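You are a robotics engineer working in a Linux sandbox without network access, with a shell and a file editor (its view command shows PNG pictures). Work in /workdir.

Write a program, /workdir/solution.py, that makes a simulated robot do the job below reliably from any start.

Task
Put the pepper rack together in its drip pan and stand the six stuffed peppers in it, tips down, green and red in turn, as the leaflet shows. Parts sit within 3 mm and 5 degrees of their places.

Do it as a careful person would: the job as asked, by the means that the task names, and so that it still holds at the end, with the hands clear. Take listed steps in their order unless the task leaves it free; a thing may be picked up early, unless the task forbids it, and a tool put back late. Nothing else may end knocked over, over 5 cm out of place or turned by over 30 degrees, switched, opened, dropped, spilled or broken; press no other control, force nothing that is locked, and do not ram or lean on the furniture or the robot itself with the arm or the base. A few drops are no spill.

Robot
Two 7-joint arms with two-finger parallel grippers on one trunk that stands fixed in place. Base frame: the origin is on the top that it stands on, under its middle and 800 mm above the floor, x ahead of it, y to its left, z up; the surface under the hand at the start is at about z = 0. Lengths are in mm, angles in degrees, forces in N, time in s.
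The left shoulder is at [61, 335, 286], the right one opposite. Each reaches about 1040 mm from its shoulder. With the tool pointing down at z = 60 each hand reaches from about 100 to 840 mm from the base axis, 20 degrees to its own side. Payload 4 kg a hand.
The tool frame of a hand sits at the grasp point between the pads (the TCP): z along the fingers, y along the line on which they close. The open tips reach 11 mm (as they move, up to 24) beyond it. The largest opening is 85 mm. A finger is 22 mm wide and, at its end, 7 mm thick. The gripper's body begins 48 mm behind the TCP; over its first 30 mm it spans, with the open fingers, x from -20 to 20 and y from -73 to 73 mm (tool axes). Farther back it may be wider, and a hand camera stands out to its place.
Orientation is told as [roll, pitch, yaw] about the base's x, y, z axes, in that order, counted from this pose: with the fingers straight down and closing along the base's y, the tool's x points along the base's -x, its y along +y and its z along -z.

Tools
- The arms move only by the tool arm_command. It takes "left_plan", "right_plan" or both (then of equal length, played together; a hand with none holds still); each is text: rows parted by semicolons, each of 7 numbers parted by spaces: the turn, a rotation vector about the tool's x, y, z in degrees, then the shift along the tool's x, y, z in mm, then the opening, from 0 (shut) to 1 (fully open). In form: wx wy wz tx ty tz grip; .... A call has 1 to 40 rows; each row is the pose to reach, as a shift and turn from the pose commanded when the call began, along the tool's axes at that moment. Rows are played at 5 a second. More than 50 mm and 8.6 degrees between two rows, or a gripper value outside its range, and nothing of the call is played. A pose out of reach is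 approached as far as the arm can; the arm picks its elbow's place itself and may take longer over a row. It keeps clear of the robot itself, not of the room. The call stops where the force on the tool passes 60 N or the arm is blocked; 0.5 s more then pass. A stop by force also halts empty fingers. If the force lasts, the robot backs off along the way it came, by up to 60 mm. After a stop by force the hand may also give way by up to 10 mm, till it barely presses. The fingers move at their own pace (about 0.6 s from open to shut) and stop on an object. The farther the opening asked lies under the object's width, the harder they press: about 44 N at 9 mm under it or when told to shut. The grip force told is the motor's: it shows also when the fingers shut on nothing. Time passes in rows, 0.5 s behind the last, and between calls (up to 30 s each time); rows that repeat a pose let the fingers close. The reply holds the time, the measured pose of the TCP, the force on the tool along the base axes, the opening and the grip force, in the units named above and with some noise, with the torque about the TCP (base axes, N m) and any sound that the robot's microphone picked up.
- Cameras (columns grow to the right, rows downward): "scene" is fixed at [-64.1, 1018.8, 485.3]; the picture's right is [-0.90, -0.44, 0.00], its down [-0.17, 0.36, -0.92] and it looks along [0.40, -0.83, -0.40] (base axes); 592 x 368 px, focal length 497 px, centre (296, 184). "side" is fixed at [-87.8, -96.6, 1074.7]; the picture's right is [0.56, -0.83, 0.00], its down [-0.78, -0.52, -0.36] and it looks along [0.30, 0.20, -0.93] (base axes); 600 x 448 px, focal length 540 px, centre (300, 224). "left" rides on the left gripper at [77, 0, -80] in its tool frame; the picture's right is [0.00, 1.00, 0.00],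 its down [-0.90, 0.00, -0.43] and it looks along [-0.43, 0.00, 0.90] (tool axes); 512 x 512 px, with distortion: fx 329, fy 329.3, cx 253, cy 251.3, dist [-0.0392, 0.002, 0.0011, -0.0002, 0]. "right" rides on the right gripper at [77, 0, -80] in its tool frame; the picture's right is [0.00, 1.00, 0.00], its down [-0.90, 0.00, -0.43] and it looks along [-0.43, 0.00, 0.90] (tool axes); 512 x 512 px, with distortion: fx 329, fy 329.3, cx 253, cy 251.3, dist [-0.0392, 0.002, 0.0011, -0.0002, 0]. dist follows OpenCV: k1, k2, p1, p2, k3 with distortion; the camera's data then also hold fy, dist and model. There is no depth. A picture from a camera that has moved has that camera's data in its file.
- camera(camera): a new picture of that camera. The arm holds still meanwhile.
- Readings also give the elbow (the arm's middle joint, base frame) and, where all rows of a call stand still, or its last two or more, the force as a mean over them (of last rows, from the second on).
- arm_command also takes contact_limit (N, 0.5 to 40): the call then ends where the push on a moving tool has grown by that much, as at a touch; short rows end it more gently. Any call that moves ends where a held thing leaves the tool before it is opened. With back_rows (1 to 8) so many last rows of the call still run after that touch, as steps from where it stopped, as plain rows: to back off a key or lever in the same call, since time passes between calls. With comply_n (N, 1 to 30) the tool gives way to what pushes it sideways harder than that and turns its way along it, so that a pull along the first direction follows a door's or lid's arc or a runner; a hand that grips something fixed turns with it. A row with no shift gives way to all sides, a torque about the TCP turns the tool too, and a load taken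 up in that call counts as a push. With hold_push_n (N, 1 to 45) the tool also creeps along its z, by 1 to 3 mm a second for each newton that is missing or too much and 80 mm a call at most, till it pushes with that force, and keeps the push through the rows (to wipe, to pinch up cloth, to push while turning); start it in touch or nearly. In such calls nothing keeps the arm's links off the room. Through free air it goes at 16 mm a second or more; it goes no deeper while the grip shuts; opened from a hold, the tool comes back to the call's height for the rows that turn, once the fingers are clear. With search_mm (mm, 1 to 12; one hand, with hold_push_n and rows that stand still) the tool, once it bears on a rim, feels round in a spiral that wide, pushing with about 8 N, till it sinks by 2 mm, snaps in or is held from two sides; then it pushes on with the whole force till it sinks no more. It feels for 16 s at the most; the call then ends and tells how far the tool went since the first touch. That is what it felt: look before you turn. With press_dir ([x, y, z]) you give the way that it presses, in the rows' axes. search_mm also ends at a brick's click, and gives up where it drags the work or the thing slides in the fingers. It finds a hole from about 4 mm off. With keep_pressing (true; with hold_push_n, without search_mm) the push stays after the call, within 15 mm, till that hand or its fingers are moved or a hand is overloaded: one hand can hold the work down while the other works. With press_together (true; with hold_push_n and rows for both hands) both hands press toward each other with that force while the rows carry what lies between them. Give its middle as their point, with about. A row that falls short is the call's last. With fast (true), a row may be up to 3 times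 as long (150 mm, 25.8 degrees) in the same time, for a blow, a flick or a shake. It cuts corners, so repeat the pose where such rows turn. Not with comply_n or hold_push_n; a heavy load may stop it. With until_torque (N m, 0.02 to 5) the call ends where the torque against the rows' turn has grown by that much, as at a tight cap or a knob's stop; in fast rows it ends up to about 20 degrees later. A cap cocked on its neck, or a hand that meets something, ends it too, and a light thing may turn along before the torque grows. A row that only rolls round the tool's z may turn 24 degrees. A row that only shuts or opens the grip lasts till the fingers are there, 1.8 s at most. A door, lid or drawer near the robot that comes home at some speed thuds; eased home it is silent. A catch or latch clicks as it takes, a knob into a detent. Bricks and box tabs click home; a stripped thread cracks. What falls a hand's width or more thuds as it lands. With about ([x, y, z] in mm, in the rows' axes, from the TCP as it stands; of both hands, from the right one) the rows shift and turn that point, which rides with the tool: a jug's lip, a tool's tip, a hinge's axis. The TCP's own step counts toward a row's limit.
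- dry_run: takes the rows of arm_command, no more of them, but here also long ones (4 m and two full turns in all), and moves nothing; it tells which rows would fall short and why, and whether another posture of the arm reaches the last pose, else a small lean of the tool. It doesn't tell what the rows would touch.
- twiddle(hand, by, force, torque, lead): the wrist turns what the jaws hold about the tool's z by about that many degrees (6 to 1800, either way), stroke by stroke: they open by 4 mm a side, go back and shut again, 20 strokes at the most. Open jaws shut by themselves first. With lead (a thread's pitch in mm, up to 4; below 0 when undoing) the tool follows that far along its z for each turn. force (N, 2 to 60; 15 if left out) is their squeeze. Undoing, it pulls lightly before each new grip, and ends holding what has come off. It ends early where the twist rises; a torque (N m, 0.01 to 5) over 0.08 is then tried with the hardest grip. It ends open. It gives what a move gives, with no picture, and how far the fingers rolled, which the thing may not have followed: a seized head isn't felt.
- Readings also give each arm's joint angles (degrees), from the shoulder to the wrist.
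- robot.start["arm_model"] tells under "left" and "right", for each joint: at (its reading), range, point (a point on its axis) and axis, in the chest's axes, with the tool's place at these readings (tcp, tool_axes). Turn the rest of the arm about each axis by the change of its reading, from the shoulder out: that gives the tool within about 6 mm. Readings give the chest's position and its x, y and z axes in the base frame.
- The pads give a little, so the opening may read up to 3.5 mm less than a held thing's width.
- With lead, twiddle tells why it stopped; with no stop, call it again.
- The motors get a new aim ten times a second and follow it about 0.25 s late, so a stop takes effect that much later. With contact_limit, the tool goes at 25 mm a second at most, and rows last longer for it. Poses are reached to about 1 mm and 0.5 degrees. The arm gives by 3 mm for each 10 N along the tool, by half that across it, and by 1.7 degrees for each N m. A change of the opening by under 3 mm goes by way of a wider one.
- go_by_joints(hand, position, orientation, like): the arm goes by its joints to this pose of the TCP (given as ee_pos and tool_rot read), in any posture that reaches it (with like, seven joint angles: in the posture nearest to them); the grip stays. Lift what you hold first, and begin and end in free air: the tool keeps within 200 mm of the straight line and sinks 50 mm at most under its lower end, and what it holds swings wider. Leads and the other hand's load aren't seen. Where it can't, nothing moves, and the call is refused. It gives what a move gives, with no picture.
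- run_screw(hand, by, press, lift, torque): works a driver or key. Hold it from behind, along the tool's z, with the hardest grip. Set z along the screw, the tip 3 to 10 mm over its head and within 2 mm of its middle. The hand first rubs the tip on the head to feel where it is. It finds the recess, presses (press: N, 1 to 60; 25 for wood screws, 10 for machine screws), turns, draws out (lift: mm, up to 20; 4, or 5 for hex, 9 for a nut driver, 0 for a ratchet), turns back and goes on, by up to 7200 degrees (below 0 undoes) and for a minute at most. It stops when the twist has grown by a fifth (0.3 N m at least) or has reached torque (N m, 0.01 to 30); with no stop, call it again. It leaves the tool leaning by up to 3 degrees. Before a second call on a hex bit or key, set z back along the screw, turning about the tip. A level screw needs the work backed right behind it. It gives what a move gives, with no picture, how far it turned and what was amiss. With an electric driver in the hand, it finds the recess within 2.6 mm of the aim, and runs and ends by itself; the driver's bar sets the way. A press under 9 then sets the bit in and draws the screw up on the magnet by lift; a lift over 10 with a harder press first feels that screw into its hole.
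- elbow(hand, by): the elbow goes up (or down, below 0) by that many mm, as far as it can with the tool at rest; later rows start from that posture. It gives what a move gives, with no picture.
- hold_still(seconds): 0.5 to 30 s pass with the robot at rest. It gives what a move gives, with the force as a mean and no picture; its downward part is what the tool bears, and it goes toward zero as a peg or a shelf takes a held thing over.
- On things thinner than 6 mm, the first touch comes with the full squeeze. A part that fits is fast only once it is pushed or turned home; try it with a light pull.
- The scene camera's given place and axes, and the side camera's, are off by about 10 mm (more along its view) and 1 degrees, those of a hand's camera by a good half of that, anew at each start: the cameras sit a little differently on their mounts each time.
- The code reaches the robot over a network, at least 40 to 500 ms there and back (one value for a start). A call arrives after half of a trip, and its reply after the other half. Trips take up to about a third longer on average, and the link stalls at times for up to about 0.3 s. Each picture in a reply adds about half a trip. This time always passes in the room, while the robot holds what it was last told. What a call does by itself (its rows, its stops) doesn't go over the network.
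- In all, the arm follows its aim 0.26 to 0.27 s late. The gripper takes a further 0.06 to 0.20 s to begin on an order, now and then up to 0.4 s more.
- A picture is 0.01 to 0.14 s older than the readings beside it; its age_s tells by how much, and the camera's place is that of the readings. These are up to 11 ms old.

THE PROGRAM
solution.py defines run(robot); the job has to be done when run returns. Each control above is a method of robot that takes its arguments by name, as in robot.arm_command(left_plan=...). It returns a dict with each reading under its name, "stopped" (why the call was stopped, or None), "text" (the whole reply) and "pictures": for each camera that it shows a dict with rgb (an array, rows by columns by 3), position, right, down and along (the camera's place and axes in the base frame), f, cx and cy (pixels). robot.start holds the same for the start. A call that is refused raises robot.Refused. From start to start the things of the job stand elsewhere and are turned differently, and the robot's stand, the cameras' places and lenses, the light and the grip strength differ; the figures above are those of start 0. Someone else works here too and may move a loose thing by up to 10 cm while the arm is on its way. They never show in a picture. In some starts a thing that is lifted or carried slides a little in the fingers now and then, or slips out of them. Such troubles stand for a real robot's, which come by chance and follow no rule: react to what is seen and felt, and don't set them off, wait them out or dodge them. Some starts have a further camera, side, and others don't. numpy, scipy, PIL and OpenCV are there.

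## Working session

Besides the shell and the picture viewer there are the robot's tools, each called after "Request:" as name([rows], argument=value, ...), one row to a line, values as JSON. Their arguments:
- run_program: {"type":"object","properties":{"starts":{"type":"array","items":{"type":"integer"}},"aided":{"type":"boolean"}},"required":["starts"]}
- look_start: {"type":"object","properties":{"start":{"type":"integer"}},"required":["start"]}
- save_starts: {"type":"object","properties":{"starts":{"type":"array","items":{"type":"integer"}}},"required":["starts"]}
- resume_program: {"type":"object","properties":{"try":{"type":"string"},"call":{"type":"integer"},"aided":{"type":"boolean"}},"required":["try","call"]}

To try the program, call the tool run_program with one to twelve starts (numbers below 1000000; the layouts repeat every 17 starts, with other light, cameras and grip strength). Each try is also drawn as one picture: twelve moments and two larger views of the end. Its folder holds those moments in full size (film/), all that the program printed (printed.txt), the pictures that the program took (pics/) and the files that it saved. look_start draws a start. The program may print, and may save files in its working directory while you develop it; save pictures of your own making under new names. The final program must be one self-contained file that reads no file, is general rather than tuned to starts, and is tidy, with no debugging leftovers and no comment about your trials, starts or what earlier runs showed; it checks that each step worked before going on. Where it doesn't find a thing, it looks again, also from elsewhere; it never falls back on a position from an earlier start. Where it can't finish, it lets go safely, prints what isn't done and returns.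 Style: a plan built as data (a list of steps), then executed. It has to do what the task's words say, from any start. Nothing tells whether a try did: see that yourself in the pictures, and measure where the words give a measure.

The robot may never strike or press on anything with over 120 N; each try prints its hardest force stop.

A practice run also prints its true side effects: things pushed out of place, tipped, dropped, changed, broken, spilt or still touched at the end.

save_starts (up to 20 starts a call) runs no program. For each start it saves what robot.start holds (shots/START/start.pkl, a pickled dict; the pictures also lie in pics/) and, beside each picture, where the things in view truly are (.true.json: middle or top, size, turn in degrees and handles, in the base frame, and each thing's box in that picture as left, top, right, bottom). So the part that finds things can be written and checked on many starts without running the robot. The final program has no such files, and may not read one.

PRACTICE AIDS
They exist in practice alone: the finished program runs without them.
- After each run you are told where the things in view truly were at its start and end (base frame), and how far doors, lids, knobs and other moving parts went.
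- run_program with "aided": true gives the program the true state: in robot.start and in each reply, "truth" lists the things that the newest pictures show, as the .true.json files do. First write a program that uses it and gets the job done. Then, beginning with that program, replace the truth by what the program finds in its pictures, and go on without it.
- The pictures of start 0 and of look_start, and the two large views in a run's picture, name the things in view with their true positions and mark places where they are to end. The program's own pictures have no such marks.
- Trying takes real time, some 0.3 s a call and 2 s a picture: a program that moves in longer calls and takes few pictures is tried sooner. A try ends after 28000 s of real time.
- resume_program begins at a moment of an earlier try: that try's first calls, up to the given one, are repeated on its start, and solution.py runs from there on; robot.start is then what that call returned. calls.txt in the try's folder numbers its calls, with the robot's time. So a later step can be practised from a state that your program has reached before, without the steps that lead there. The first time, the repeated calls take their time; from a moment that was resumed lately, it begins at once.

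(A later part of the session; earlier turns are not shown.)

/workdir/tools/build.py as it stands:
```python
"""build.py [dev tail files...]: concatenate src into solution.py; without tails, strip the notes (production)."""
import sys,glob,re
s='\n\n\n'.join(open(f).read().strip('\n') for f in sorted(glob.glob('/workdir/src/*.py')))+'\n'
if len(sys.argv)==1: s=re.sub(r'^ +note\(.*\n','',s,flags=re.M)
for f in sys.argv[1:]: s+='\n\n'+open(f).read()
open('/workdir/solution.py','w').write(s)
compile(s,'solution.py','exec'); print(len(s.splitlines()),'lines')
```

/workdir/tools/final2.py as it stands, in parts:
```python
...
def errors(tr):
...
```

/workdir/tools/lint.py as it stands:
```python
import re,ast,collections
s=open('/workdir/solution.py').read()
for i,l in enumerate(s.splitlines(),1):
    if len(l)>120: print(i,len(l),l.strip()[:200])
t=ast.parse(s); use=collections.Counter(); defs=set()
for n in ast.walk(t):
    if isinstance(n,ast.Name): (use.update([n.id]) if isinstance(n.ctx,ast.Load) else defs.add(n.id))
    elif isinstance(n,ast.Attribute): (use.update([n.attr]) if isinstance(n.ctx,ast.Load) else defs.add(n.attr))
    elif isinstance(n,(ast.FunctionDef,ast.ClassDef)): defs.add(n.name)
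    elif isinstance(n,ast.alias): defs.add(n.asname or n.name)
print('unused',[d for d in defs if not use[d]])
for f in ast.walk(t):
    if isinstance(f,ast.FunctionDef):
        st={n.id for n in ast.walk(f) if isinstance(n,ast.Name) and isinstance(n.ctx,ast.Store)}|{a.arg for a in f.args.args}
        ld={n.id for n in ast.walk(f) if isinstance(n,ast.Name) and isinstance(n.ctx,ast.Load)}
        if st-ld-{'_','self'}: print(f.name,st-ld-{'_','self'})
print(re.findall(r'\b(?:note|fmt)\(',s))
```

View /workdir/view/a.png

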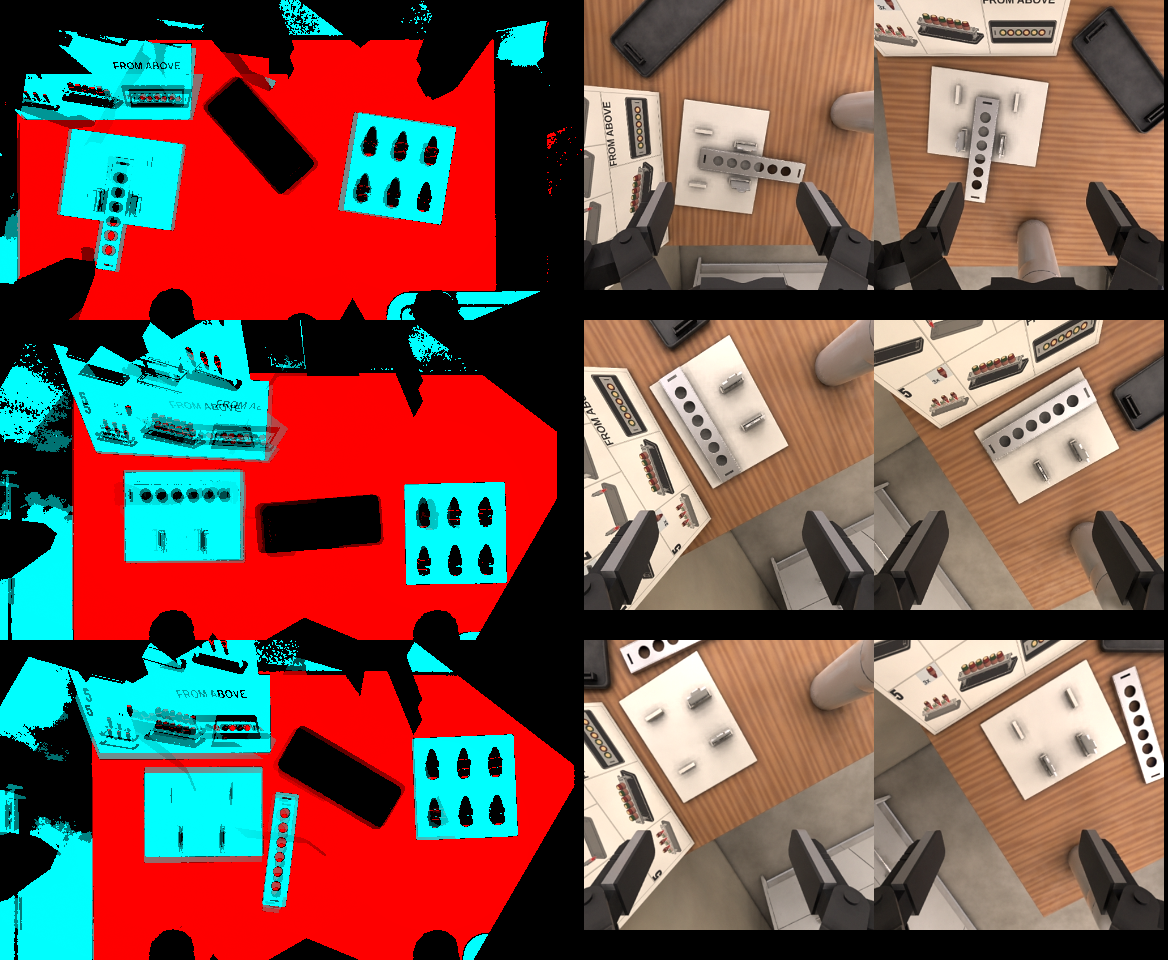

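```bash
cd /workdir && python3 tools/build.py && python3 tools/lint.py; cat tools/final2.py
```

```text
1963 lines
unused ['__post_init__', '__init__', 'run', '_']
[]
"""errors in a frame fitted to the pan's middle and both legs (less rounding), and towards the plate"""
import sys,glob,pickle,numpy as np
def errors(tr):
    g=lambda s:[t for t in tr if s in t['name']]
    pan,plate,legs=g('drip')[0],g('holed')[0],[np.array(t['centre']) for t in g('rack leg')]
    u=(legs[1]-legs[0])[:2]; u/=np.linalg.norm(u); R=np.array([[*u,0],[-u[1],u[0],0],[0,0,1]])
    o=np.r_[((legs[0]+legs[1])[:2]+pan['centre'][:2])/3,0]; P=R@(plate['centre']-o)-[0,0,56]
    pep=sorted((tuple(R@(t['centre']-o)),t['name'][0]) for t in g('stuffed'))
    E=np.array([p for p,_ in pep])-[[x,0,66] for x in(-90,-54,-18,18,54,90)]
    L=[np.linalg.norm(R@(l-o)-[x,0,40]) for l,x in zip(legs,(-126,126))]
    return 'legs %.1f plate %.1f peppers %.1f (to plate %.1f) %s'%(max(L),np.linalg.norm(P),np.linalg.norm(E,axis=1).max(),np.linalg.norm(E-P,axis=1).max(),''.join(c for _,c in pep))
if __name__=='__main__':
  for d in sorted(glob.glob(f'/workdir/runs/{sys.argv[1]}_*')):
    st,log=pickle.load(open(d+'/log.pkl','rb'))
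    print(d[-8:],errors([r['truth'] for n,k,r in log if n=='camera' and 'truth' in r][-1]))
```

Request:
run_program(starts=[10009,10012,10013,10014,10015,10016,10017,10018,10019,10020,10021,10022])

```text
start 10009: the program ran to its end; ended at 502 s after 251 calls; force stops 0; side effects: none; picture: runs/034_start10009/film.png
truly, at the start (base frame, mm): drip pan middle [502.0, 106.0, 10.0], turned 41.0 degrees; rack leg middle [341.0, 514.0, 44.0], turned -98.0 degrees; rack leg middle [327.0, 415.0, 44.0], turned -98.0 degrees; holed rack plate middle [309.0, 470.0, 14.0], turned 171.0 degrees; green stuffed pepper middle [369.0, -150.0, 24.0], turned -99.0 degrees; red stuffed pepper middle [356.0, -224.0, 24.0], turned -99.0 degrees; green stuffed pepper middle [470.0, -243.0, 24.0], turned -99.0 degrees; red stuffed pepper middle [344.0, -298.0, 24.0], turned -99.0 degrees; green stuffed pepper middle [458.0, -317.0, 24.0], turned -99.0 degrees; red stuffed pepper middle [482.0, -169.0, 24.0], turned -99.0 degrees; pepper board middle [417.0, -237.0, 6.0], turned -99.0 degrees; rack board middle [394.0, 456.0, 13.0], turned -98.0 degrees; leaflet middle [642.0, 490.0, 133.0], turned -90.0 degrees
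truly, at the end (base frame, mm): drip pan middle [502.0, 106.0, 10.0], turned 41.0 degrees; rack leg middle [408.0, 23.0, 40.0], turned -139.0 degrees; rack leg middle [597.0, 189.0, 40.0], turned -139.0 degrees; holed rack plate middle [502.0, 107.0, 56.0], turned 41.0 degrees; green stuffed pepper middle [489.0, 96.0, 66.0], turned 74.0 degrees; red stuffed pepper middle [516.0, 118.0, 66.0], turned -127.0 degrees; green stuffed pepper middle [434.0, 47.0, 66.0], turned -147.0 degrees; red stuffed pepper middle [569.0, 166.0, 66.0], turned -147.0 degrees; green stuffed pepper middle [542.0, 142.0, 66.0], turned -147.0 degrees; red stuffed pepper middle [461.0, 71.0, 66.0], turned -146.0 degrees; rack board middle [394.0, 456.0, 13.0], turned -98.0 degrees; pepper board middle [417.0, -237.0, 6.0], turned -99.0 degrees; leaflet middle [642.0, 490.0, 133.0], turned -90.0 degrees

start 10012: the program ran to its end; ended at 803 s after 360 calls; force stops 0; side effects: none; picture: runs/034_start10012/film.png
truly, at the start (base frame, mm): drip pan middle [414.0, 76.0, 10.0], turned 169.0 degrees; rack leg middle [322.0, 498.0, 44.0], turned -99.0 degrees; rack leg middle [307.0, 399.0, 44.0], turned -99.0 degrees; holed rack plate middle [423.0, 431.0, 22.0], turned -99.0 degrees; green stuffed pepper middle [279.0, -167.0, 24.0], turned -78.0 degrees; red stuffed pepper middle [294.0, -240.0, 24.0], turned -78.0 degrees; green stuffed pepper middle [407.0, -217.0, 24.0], turned -78.0 degrees; red stuffed pepper middle [310.0, -314.0, 24.0], turned -78.0 degrees; green stuffed pepper middle [422.0, -290.0, 24.0], turned -78.0 degrees; red stuffed pepper middle [391.0, -143.0, 24.0], turned -78.0 degrees; pepper board middle [356.0, -231.0, 6.0],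 turned -78.0 degrees; rack board middle [374.0, 439.0, 13.0], turned -99.0 degrees; leaflet middle [626.0, 465.0, 133.0], turned -90.0 degrees
truly, at the end (base frame, mm): drip pan middle [414.0, 76.0, 10.0], turned 169.0 degrees; rack leg middle [537.0, 52.0, 40.0], turned 169.0 degrees; rack leg middle [290.0, 101.0, 40.0], turned 169.0 degrees; holed rack plate middle [414.0, 76.0, 56.0], turned 169.0 degrees; green stuffed pepper middle [361.0, 87.0, 66.0], turned 24.0 degrees; red stuffed pepper middle [397.0, 80.0, 66.0], turned 2.0 degrees; green stuffed pepper middle [502.0, 59.0, 66.0], turned 22.0 degrees; red stuffed pepper middle [326.0, 93.0, 66.0], turned 2.0 degrees; green stuffed pepper middle [431.0, 73.0, 66.0], turned -158.0 degrees; red stuffed pepper middle [466.0, 66.0, 66.0], turned 23.0 degrees; rack board middle [374.0, 439.0, 13.0], turned -99.0 degrees; pepper board middle [356.0, -230.0, 6.0], turned -78.0 degrees; leaflet middle [626.0, 465.0, 133.0], turned -90.0 degrees
stand leg 1 in its socket: the leg slipped out of the left hand
stand leg 1 in its socket: the leg slipped out of the left hand
stand leg 1 in its socket: the leg slipped out of the right hand

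start 10013: the program ran to its end; ended at 527 s after 255 calls; force stops 0; side effects: none; picture: runs/034_start10013/film.png
truly, at the start (base frame, mm): drip pan middle [294.0, 104.0, 10.0], turned -157.0 degrees; rack leg middle [193.0, 507.0, 44.0], turned -78.0 degrees; rack leg middle [213.0, 409.0, 44.0], turned -78.0 degrees; holed rack plate middle [311.0, 481.0, 22.0], turned -78.0 degrees; green stuffed pepper middle [270.0, -148.0, 24.0], turned -101.0 degrees; red stuffed pepper middle [256.0, -222.0, 24.0], turned -101.0 degrees; green stuffed pepper middle [369.0, -244.0, 24.0], turned -101.0 degrees; red stuffed pepper middle [242.0, -296.0, 24.0], turned -101.0 degrees; green stuffed pepper middle [355.0, -317.0, 24.0], turned -101.0 degrees; red stuffed pepper middle [383.0, -170.0, 24.0], turned -101.0 degrees; pepper board middle [316.0, -237.0, 6.0], turned -101.0 degrees; leaflet middle [519.0, 463.0, 133.0], turned -90.0 degrees
truly, at the end (base frame, mm): drip pan middle [294.0, 104.0, 10.0], turned -157.0 degrees; rack leg middle [410.0, 153.0, 40.0], turned -157.0 degrees; rack leg middle [178.0, 56.0, 40.0], turned -157.0 degrees; holed rack plate middle [294.0, 104.0, 56.0], turned -157.0 degrees; green stuffed pepper middle [343.0, 125.0, 66.0], turned -165.0 degrees; red stuffed pepper middle [310.0, 111.0, 66.0], turned -145.0 degrees; green stuffed pepper middle [211.0, 71.0, 66.0], turned -165.0 degrees; red stuffed pepper middle [377.0, 138.0, 66.0], turned -146.0 degrees; green stuffed pepper middle [277.0, 97.0, 66.0], turned -167.0 degrees; red stuffed pepper middle [243.0, 84.0, 66.0], turned -144.0 degrees; leaflet middle [519.0, 463.0, 133.0], turned -90.0 degrees; rack board middle [262.0, 471.0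, 13.0], turned -78.0 degrees; pepper board middle [317.0, -235.0, 6.0], turned -101.0 degrees

start 10014: the program ran to its end; ended at 515 s after 252 calls; force stops 0; side effects: none; picture: runs/034_start10014/film.png
truly, at the start (base frame, mm): drip pan middle [354.0, 120.0, 10.0], turned 135.0 degrees; rack leg middle [334.0, 531.0, 44.0], turned -92.0 degrees; rack leg middle [331.0, 431.0, 44.0], turned -92.0 degrees; holed rack plate middle [442.0, 477.0, 22.0], turned -92.0 degrees; green stuffed pepper middle [365.0, -150.0, 24.0], turned -94.0 degrees; red stuffed pepper middle [360.0, -225.0, 24.0], turned -94.0 degrees; green stuffed pepper middle [474.0, -234.0, 24.0], turned -94.0 degrees; red stuffed pepper middle [354.0, -300.0, 24.0], turned -94.0 degrees; green stuffed pepper middle [468.0, -309.0, 24.0], turned -94.0 degrees; red stuffed pepper middle [480.0, -159.0, 24.0], turned -94.0 degrees; leaflet middle [632.0, 483.0, 133.0], turned -87.0 degrees; pepper board middle [421.0, -233.0, 6.0], turned -94.0 degrees; rack board middle [392.0, 479.0, 13.0], turned -92.0 degrees
truly, at the end (base frame, mm): drip pan middle [354.0, 120.0, 10.0], turned 135.0 degrees; rack leg middle [443.0, 32.0, 40.0], turned 135.0 degrees; rack leg middle [264.0, 210.0, 40.0], turned -45.0 degrees; holed rack plate middle [354.0, 120.0, 56.0], turned -45.0 degrees; green stuffed pepper middle [315.0, 159.0, 66.0], turned 165.0 degrees; red stuffed pepper middle [341.0, 133.0, 66.0], turned -33.0 degrees; green stuffed pepper middle [366.0, 108.0, 66.0], turned 146.0 degrees; red stuffed pepper middle [290.0, 185.0, 66.0], turned 147.0 degrees; green stuffed pepper middle [417.0, 57.0, 66.0], turned 166.0 degrees; red stuffed pepper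 middle [392.0, 81.0, 66.0], turned 127.0 degrees; rack board middle [392.0, 479.0, 13.0], turned -92.0 degrees; pepper board middle [421.0, -232.0, 6.0], turned -95.0 degrees; leaflet middle [632.0, 483.0, 133.0], turned -87.0 degrees

start 10015: the program ran to its end; ended at 553 s after 251 calls; force stops 0; side effects: none; picture: runs/034_start10015/film.png
truly, at the start (base frame, mm): drip pan middle [450.0, 89.0, 10.0], turned -176.0 degrees; rack leg middle [256.0, 475.0, 44.0], turned -86.0 degrees; rack leg middle [262.0, 376.0, 44.0], turned -86.0 degrees; holed rack plate middle [369.0, 432.0, 22.0], turned -86.0 degrees; green stuffed pepper middle [279.0, -185.0, 24.0], turned -113.0 degrees; red stuffed pepper middle [250.0, -254.0, 24.0], turned -113.0 degrees; green stuffed pepper middle [356.0, -299.0, 24.0], turned -113.0 degrees; red stuffed pepper middle [221.0, -323.0, 24.0], turned -113.0 degrees; green stuffed pepper middle [326.0, -368.0, 24.0], turned -113.0 degrees; red stuffed pepper middle [385.0, -230.0, 24.0], turned -113.0 degrees; leaflet middle [577.0, 416.0, 133.0], turned -90.0 degrees; pepper board middle [306.0, -282.0, 6.0], turned -113.0 degrees; rack board middle [319.0, 429.0, 13.0], turned -86.0 degrees
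truly, at the end (base frame, mm): drip pan middle [450.0, 89.0, 10.0], turned -176.0 degrees; rack leg middle [325.0, 80.0, 40.0], turned -176.0 degrees; rack leg middle [576.0, 97.0, 40.0], turned -176.0 degrees; holed rack plate middle [451.0, 88.0, 56.0], turned -176.0 degrees; green stuffed pepper middle [505.0, 91.0, 66.0], turned -162.0 degrees; red stuffed pepper middle [468.0, 90.0, 66.0], turned -165.0 degrees; green stuffed pepper middle [361.0, 83.0, 66.0], turned -178.0 degrees; red stuffed pepper middle [541.0, 95.0, 66.0], turned -143.0 degrees; green stuffed pepper middle [433.0, 87.0, 66.0], turned -164.0 degrees; red stuffed pepper middle [396.0, 85.0, 66.0], turned -162.0 degrees; rack board middle [319.0, 429.0, 13.0], turned -86.0 degrees; leaflet middle [577.0, 416.0, 133.0], turned -90.0 degrees; pepper board middle [306.0, -280.0, 6.0], turned -113.0 degrees

start 10016: the program ran to its end; ended at 542 s after 250 calls; force stops 0; side effects: none; picture: runs/034_start10016/film.png
truly, at the start (base frame, mm): drip pan middle [289.0, 66.0, 10.0], turned -10.0 degrees; rack leg middle [236.0, 396.0, 44.0], turned -84.0 degrees; rack leg middle [247.0, 296.0, 44.0], turned -84.0 degrees; holed rack plate middle [350.0, 358.0, 22.0], turned -84.0 degrees; green stuffed pepper middle [259.0, -188.0, 24.0], turned -103.0 degrees; red stuffed pepper middle [242.0, -262.0, 24.0], turned -103.0 degrees; green stuffed pepper middle [355.0, -287.0, 24.0], turned -103.0 degrees; red stuffed pepper middle [226.0, -335.0, 24.0], turned -103.0 degrees; green stuffed pepper middle [338.0, -360.0, 24.0], turned -103.0 degrees; red stuffed pepper middle [371.0, -213.0, 24.0], turned -103.0 degrees; pepper board middle [302.0, -278.0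, 6.0], turned -103.0 degrees; leaflet middle [551.0, 406.0, 133.0], turned -88.0 degrees; rack board middle [301.0, 352.0, 13.0], turned -84.0 degrees
truly, at the end (base frame, mm): drip pan middle [289.0, 66.0, 10.0], turned -10.0 degrees; rack leg middle [165.0, 88.0, 40.0], turned 170.0 degrees; rack leg middle [413.0, 46.0, 40.0], turned -10.0 degrees; holed rack plate middle [289.0, 67.0, 56.0], turned 170.0 degrees; green stuffed pepper middle [235.0, 76.0, 66.0], turned -177.0 degrees; red stuffed pepper middle [271.0, 70.0, 66.0], turned -178.0 degrees; green stuffed pepper middle [377.0, 52.0, 66.0], turned 162.0 degrees; red stuffed pepper middle [200.0, 83.0, 66.0], turned -176.0 degrees; green stuffed pepper middle [306.0, 65.0, 66.0], turned 163.0 degrees; red stuffed pepper middle [341.0, 58.0, 66.0], turned 162.0 degrees; leaflet middle [551.0, 406.0, 133.0], turned -88.0 degrees; rack board middle [301.0, 352.0, 13.0], turned -84.0 degrees; pepper board middle [302.0, -278.0, 6.0], turned -103.0 degrees

start 10017: the program ran to its end; ended at 532 s after 247 calls; force stops 0; side effects: none; picture: runs/034_start10017/film.png
truly, at the start (base frame, mm): drip pan middle [431.0, 6.0, 10.0], turned 131.0 degrees; rack leg middle [293.0, 406.0, 44.0], turned -95.0 degrees; rack leg middle [284.0, 306.0, 44.0], turned -95.0 degrees; holed rack plate middle [320.0, 485.0, 10.0], turned 176.0 degrees; green stuffed pepper middle [334.0, -248.0, 24.0], turned -84.0 degrees; red stuffed pepper middle [341.0, -323.0, 24.0], turned -84.0 degrees; green stuffed pepper middle [456.0, -311.0, 24.0], turned -84.0 degrees; red stuffed pepper middle [349.0, -397.0, 24.0], turned -84.0 degrees; green stuffed pepper middle [463.0, -386.0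, 24.0], turned -84.0 degrees; red stuffed pepper middle [448.0, -237.0, 24.0], turned -84.0 degrees; pepper board middle [403.0, -320.0, 6.0], turned -84.0 degrees; rack board middle [348.0, 350.0, 13.0], turned -95.0 degrees; leaflet middle [592.0, 390.0, 133.0], turned -90.0 degrees
truly, at the end (base frame, mm): drip pan middle [431.0, 6.0, 10.0], turned 131.0 degrees; rack leg middle [348.0, 100.0, 40.0], turned 131.0 degrees; rack leg middle [514.0, -89.0, 40.0], turned -49.0 degrees; holed rack plate middle [431.0, 5.0, 56.0], turned 131.0 degrees; green stuffed pepper middle [395.0, 46.0, 66.0], turned 144.0 degrees; red stuffed pepper middle [419.0, 20.0, 66.0], turned 141.0 degrees; green stuffed pepper middle [490.0, -62.0, 66.0], turned 163.0 degrees; red stuffed pepper middle [371.0, 73.0, 66.0], turned 144.0 degrees; green stuffed pepper middle [442.0, -9.0, 66.0], turned 166.0 degrees; red stuffed pepper middle [467.0, -35.0, 66.0], turned 144.0 degrees; rack board middle [348.0, 350.0, 13.0], turned -95.0 degrees; pepper board middle [403.0, -318.0, 6.0], turned -84.0 degrees; leaflet middle [592.0, 390.0, 133.0], turned -90.0 degrees

start 10018: the program ran to its end; ended at 473 s after 248 calls; force stops 0; side effects: none; picture: runs/034_start10018/film.png
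truly, at the start (base frame, mm): drip pan middle [457.0, 79.0, 10.0], turned -179.0 degrees; rack leg middle [333.0, 444.0, 44.0], turned -102.0 degrees; rack leg middle [313.0, 347.0, 44.0], turned -102.0 degrees; holed rack plate middle [431.0, 373.0, 22.0], turned -102.0 degrees; green stuffed pepper middle [430.0, -124.0, 24.0], turned -120.0 degrees; red stuffed pepper middle [393.0, -189.0, 24.0], turned -120.0 degrees; green stuffed pepper middle [493.0, -246.0, 24.0], turned -120.0 degrees; red stuffed pepper middle [356.0, -254.0, 24.0], turned -120.0 degrees; green stuffed pepper middle [456.0, -311.0, 24.0], turned -120.0 degrees; red stuffed pepper middle [530.0, -181.0, 24.0], turned -120.0 degrees; pepper board middle [446.0, -222.0, 6.0], turned -120.0 degrees; rack board middle [382.0, 383.0, 13.0], turned -102.0 degrees; leaflet middle [637.0, 485.0, 133.0], turned -89.0 degrees
truly, at the end (base frame, mm): drip pan middle [457.0, 79.0, 10.0], turned -179.0 degrees; rack leg middle [331.0, 76.0, 40.0], turned -179.0 degrees; rack leg middle [583.0, 82.0, 40.0], turned -179.0 degrees; holed rack plate middle [457.0, 79.0, 56.0], turned -179.0 degrees; green stuffed pepper middle [511.0, 80.0, 66.0], turned 172.0 degrees; red stuffed pepper middle [474.0, 80.0, 66.0], turned -166.0 degrees; green stuffed pepper middle [438.0, 79.0, 66.0], turned 172.0 degrees; red stuffed pepper middle [546.0, 81.0, 66.0], turned -166.0 degrees; green stuffed pepper middle [366.0, 77.0, 66.0], turned 173.0 degrees; red stuffed pepper middle [403.0, 78.0, 66.0], turned -166.0 degrees; rack board middle [382.0, 383.0, 13.0], turned -102.0 degrees; pepper board middle [446.0, -222.0, 6.0], turned -120.0 degrees; leaflet middle [637.0, 485.0, 133.0], turned -89.0 degrees

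start 10019: the program ran to its end; ended at 511 s after 257 calls; force stops 0; side effects: none; picture: runs/034_start10019/film.png
truly, at the start (base frame, mm): drip pan middle [247.0, 102.0, 10.0], turned -138.0 degrees; rack leg middle [236.0, 523.0, 44.0], turned -88.0 degrees; rack leg middle [239.0, 423.0, 44.0], turned -88.0 degrees; holed rack plate middle [347.0, 477.0, 22.0], turned -88.0 degrees; green stuffed pepper middle [284.0, -143.0, 24.0], turned -100.0 degrees; red stuffed pepper middle [272.0, -217.0, 24.0], turned -100.0 degrees; green stuffed pepper middle [385.0, -236.0, 24.0], turned -100.0 degrees; red stuffed pepper middle [259.0, -291.0, 24.0], turned -100.0 degrees; green stuffed pepper middle [373.0, -310.0, 24.0], turned -100.0 degrees; red stuffed pepper middle [398.0, -162.0, 24.0], turned -100.0 degrees; pepper board middle [333.0, -230.0, 6.0], turned -100.0 degrees; leaflet middle [544.0, 465.0, 133.0], turned -89.0 degrees
truly, at the end (base frame, mm): drip pan middle [247.0, 102.0, 10.0], turned -138.0 degrees; rack leg middle [340.0, 188.0, 40.0], turned -138.0 degrees; rack leg middle [154.0, 17.0, 40.0], turned -138.0 degrees; holed rack plate middle [247.0, 103.0, 56.0], turned -138.0 degrees; green stuffed pepper middle [286.0, 139.0, 66.0], turned -143.0 degrees; red stuffed pepper middle [260.0, 115.0, 66.0], turned 57.0 degrees; green stuffed pepper middle [181.0, 43.0, 66.0], turned 73.0 degrees; red stuffed pepper middle [314.0, 164.0, 66.0], turned -123.0 degrees; green stuffed pepper middle [234.0, 91.0, 66.0], turned -145.0 degrees; red stuffed pepper middle [208.0, 66.0, 66.0], turned 57.0 degrees; leaflet middle [544.0, 465.0, 133.0], turned -89.0 degrees; rack board middle [297.0, 474.0, 13.0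], turned -88.0 degrees; pepper board middle [333.0, -229.0, 6.0], turned -100.0 degrees

start 10020: the program ran to its end; ended at 520 s after 246 calls; force stops 0; side effects: none; picture: runs/034_start10020/film.png
truly, at the start (base frame, mm): drip pan middle [371.0, 71.0, 10.0], turned -5.0 degrees; rack leg middle [233.0, 453.0, 44.0], turned -85.0 degrees; rack leg middle [243.0, 354.0, 44.0], turned -85.0 degrees; holed rack plate middle [214.0, 202.0, 6.0], turned 175.0 degrees; green stuffed pepper middle [229.0, -208.0, 24.0], turned -73.0 degrees; red stuffed pepper middle [251.0, -280.0, 24.0], turned -73.0 degrees; green stuffed pepper middle [361.0, -247.0, 24.0], turned -73.0 degrees; red stuffed pepper middle [273.0, -352.0, 24.0], turned -73.0 degrees; green stuffed pepper middle [383.0, -319.0, 24.0], turned -73.0 degrees; red stuffed pepper middle [340.0, -175.0, 24.0], turned -73.0 degrees; pepper board middle [311.0, -265.0, 6.0], turned -73.0 degrees; leaflet middle [553.0, 436.0, 133.0], turned -90.0 degrees
truly, at the end (base frame, mm): drip pan middle [371.0, 71.0, 10.0], turned -5.0 degrees; rack leg middle [245.0, 82.0, 40.0], turned 175.0 degrees; rack leg middle [496.0, 61.0, 40.0], turned -5.0 degrees; holed rack plate middle [371.0, 71.0, 56.0], turned 175.0 degrees; green stuffed pepper middle [316.0, 76.0, 66.0], turned 167.0 degrees; red stuffed pepper middle [352.0, 73.0, 66.0], turned -174.0 degrees; green stuffed pepper middle [387.0, 70.0, 66.0], turned -174.0 degrees; red stuffed pepper middle [281.0, 79.0, 66.0], turned -174.0 degrees; green stuffed pepper middle [460.0, 64.0, 66.0], turned 167.0 degrees; red stuffed pepper middle [424.0, 66.0, 66.0], turned -174.0 degrees; leaflet middle [553.0, 436.0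, 133.0], turned -90.0 degrees; rack board middle [298.0, 409.0, 13.0], turned -85.0 degrees; pepper board middle [311.0, -265.0, 6.0], turned -73.0 degrees

start 10021: the program ran to its end; ended at 520 s after 250 calls; force stops 0; side effects: none; picture: runs/034_start10021/film.png
truly, at the start (base frame, mm): drip pan middle [505.0, 51.0, 10.0], turned 158.0 degrees; rack leg middle [328.0, 418.0, 44.0], turned -94.0 degrees; rack leg middle [321.0, 318.0, 44.0], turned -94.0 degrees; holed rack plate middle [434.0, 360.0, 22.0], turned -94.0 degrees; green stuffed pepper middle [277.0, -256.0, 24.0], turned -88.0 degrees; red stuffed pepper middle [280.0, -331.0, 24.0], turned -88.0 degrees; green stuffed pepper middle [395.0, -327.0, 24.0], turned -88.0 degrees; red stuffed pepper middle [283.0, -406.0, 24.0], turned -88.0 degrees; green stuffed pepper middle [398.0, -402.0, 24.0], turned -88.0 degrees; red stuffed pepper middle [392.0, -252.0, 24.0], turned -88.0 degrees; pepper board middle [342.0, -332.0, 6.0], turned -88.0 degrees; rack board middle [384.0, 364.0, 13.0], turned -94.0 degrees; leaflet middle [642.0, 390.0, 133.0], turned -90.0 degrees
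truly, at the end (base frame, mm): drip pan middle [505.0, 51.0, 10.0], turned 158.0 degrees; rack leg middle [388.0, 98.0, 40.0], turned 158.0 degrees; rack leg middle [622.0, 4.0, 40.0], turned -21.0 degrees; holed rack plate middle [505.0, 51.0, 56.0], turned 158.0 degrees; green stuffed pepper middle [455.0, 70.0, 66.0], turned 151.0 degrees; red stuffed pepper middle [487.0, 57.0, 66.0], turned 9.0 degrees; green stuffed pepper middle [521.0, 44.0, 66.0], turned -169.0 degrees; red stuffed pepper middle [421.0, 84.0, 66.0], turned -170.0 degrees; green stuffed pepper middle [589.0, 18.0, 66.0], turned 150.0 degrees; red stuffed pepper middle [556.0, 30.0, 66.0], turned 150.0 degrees; rack board middle [384.0, 363.0, 13.0], turned -94.0 degrees; pepper board middle [342.0, -331.0, 6.0], turned -88.0 degrees; leaflet middle [642.0, 390.0, 133.0], turned -90.0 degrees

start 10022: the program ran to its end; ended at 583 s after 255 calls; force stops 0; side effects: none; picture: runs/034_start10022/film.png
truly, at the start (base frame, mm): drip pan middle [396.0, 36.0, 10.0], turned 147.0 degrees; rack leg middle [231.0, 466.0, 44.0], turned -77.0 degrees; rack leg middle [253.0, 368.0, 44.0], turned -77.0 degrees; holed rack plate middle [349.0, 442.0, 22.0], turned -77.0 degrees; green stuffed pepper middle [323.0, -210.0, 24.0], turned -86.0 degrees; red stuffed pepper middle [328.0, -285.0, 24.0], turned -86.0 degrees; green stuffed pepper middle [443.0, -278.0, 24.0], turned -86.0 degrees; red stuffed pepper middle [332.0, -360.0, 24.0], turned -86.0 degrees; green stuffed pepper middle [447.0, -353.0, 24.0], turned -86.0 degrees; red stuffed pepper middle [438.0, -203.0, 24.0], turned -86.0 degrees; pepper board middle [390.0, -284.0, 6.0], turned -86.0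 degrees; leaflet middle [570.0, 417.0, 133.0], turned -87.0 degrees
truly, at the end (base frame, mm): drip pan middle [396.0, 36.0, 10.0], turned 147.0 degrees; rack leg middle [290.0, 105.0, 40.0], turned 147.0 degrees; rack leg middle [503.0, -31.0, 40.0], turned -33.0 degrees; holed rack plate middle [397.0, 37.0, 56.0], turned -32.0 degrees; green stuffed pepper middle [351.0, 66.0, 66.0], turned 142.0 degrees; red stuffed pepper middle [382.0, 45.0, 66.0], turned 140.0 degrees; green stuffed pepper middle [473.0, -11.0, 66.0], turned 142.0 degrees; red stuffed pepper middle [321.0, 85.0, 66.0], turned 0.0 degrees; green stuffed pepper middle [413.0, 26.0, 66.0], turned 139.0 degrees; red stuffed pepper middle [442.0, 7.0, 66.0], turned 142.0 degrees; leaflet middle [570.0, 417.0, 133.0], turned -87.0 degrees; rack board middle [300.0, 430.0, 13.0], turned -77.0 degrees; pepper board middle [390.0, -284.0, 6.0], turned -86.0 degrees
```

```bash
cd /workdir && cp solution.py /tmp/prod_034.py && cat > tools/typed.py <<'E'
"""errors from end positions typed in: start | pan | leg | leg | plate | g r g r g r (x y each; z as seated)"""
import sys; sys.path.insert(0,'/workdir/tools')
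from final2 import errors
names=['drip pan','rack leg','rack leg','holed rack plate']+['green stuffed','red stuffed']*3
zs=[10,40,40,56]+[66]*6
for line in sys.stdin:
    v=list(map(float,line.split()))
    if v: print(int(v[0]),errors([dict(name=n,centre=[v[1+2*i],v[2+2*i],z]) for i,(n,z) in enumerate(zip(names,zs))]))
E
python3 tools/typed.py <<'E'
10009 502 106 408 23 597 189 502 107 489 96 516 118 434 47 569 166 542 142 461 71
10012 414 76 537 52 290 101 414 76 361 87 397 80 502 59 326 93 431 73 466 66
10013 294 104 410 153 178 56 294 104 343 125 310 111 211 71 377 138 277 97 243 84
10014 354 120 443 32 264 210 354 120 315 159 341 133 366 108 290 185 417 57 392 81
10015 450 89 325 80 576 97 451 88 505 91 468 90 361 83 541 95 433 87 396 85
10016 289 66 165 88 413 46 289 67 235 76 271 70 377 52 200 83 306 65 341 58
10017 431 6 348 100 514 -89 431 5 395 46 419 20 490 -62 371 73 442 -9 467 -35
10018 457 79 331 76 583 82 457 79 511 80 474 80 438 79 546 81 366 77 403 78
10019 247 102 340 188 154 17 247 103 286 139 260 115 181 43 314 164 234 91 208 66
10020 371 71 245 82 496 61 371 71 316 76 352 73 387 70 281 79 460 64 424 66
10021 505 51 388 98 622 4 505 51 455 70 487 57 521 44 421 84 589 18 556 30
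10022 396 36 290 105 503 -31 397 37 351 66 382 45 473 -11 321 85 413 26 442 7
E
```

```text
10009 legs 0.4 plate 1.1 peppers 1.9 (to plate 1.0) grgrgr
10012 legs 0.3 plate 0.5 peppers 1.0 (to plate 1.1) grgrgr
10013 legs 0.4 plate 0.3 peppers 1.4 (to plate 1.7) rgrgrg
10014 legs 0.6 plate 0.7 peppers 1.6 (to plate 1.5) grgrgr
10015 legs 0.4 plate 0.9 peppers 1.5 (to plate 1.3) grgrgr
10016 legs 0.4 plate 0.3 peppers 1.5 (to plate 1.3) rgrgrg
10017 legs 0.4 plate 0.7 peppers 1.4 (to plate 1.5) rgrgrg
10018 legs 0.0 plate 0.0 peppers 1.1 (to plate 1.1) grgrgr
10019 legs 0.5 plate 0.7 peppers 1.6 (to plate 0.9) rgrgrg
10020 legs 0.3 plate 0.5 peppers 1.6 (to plate 2.0) rgrgrg
10021 legs 0.1 plate 0.0 peppers 1.5 (to plate 1.5) rgrgrg
10022 legs 0.5 plate 0.7 peppers 1.8 (to plate 1.7) rgrgrg
```

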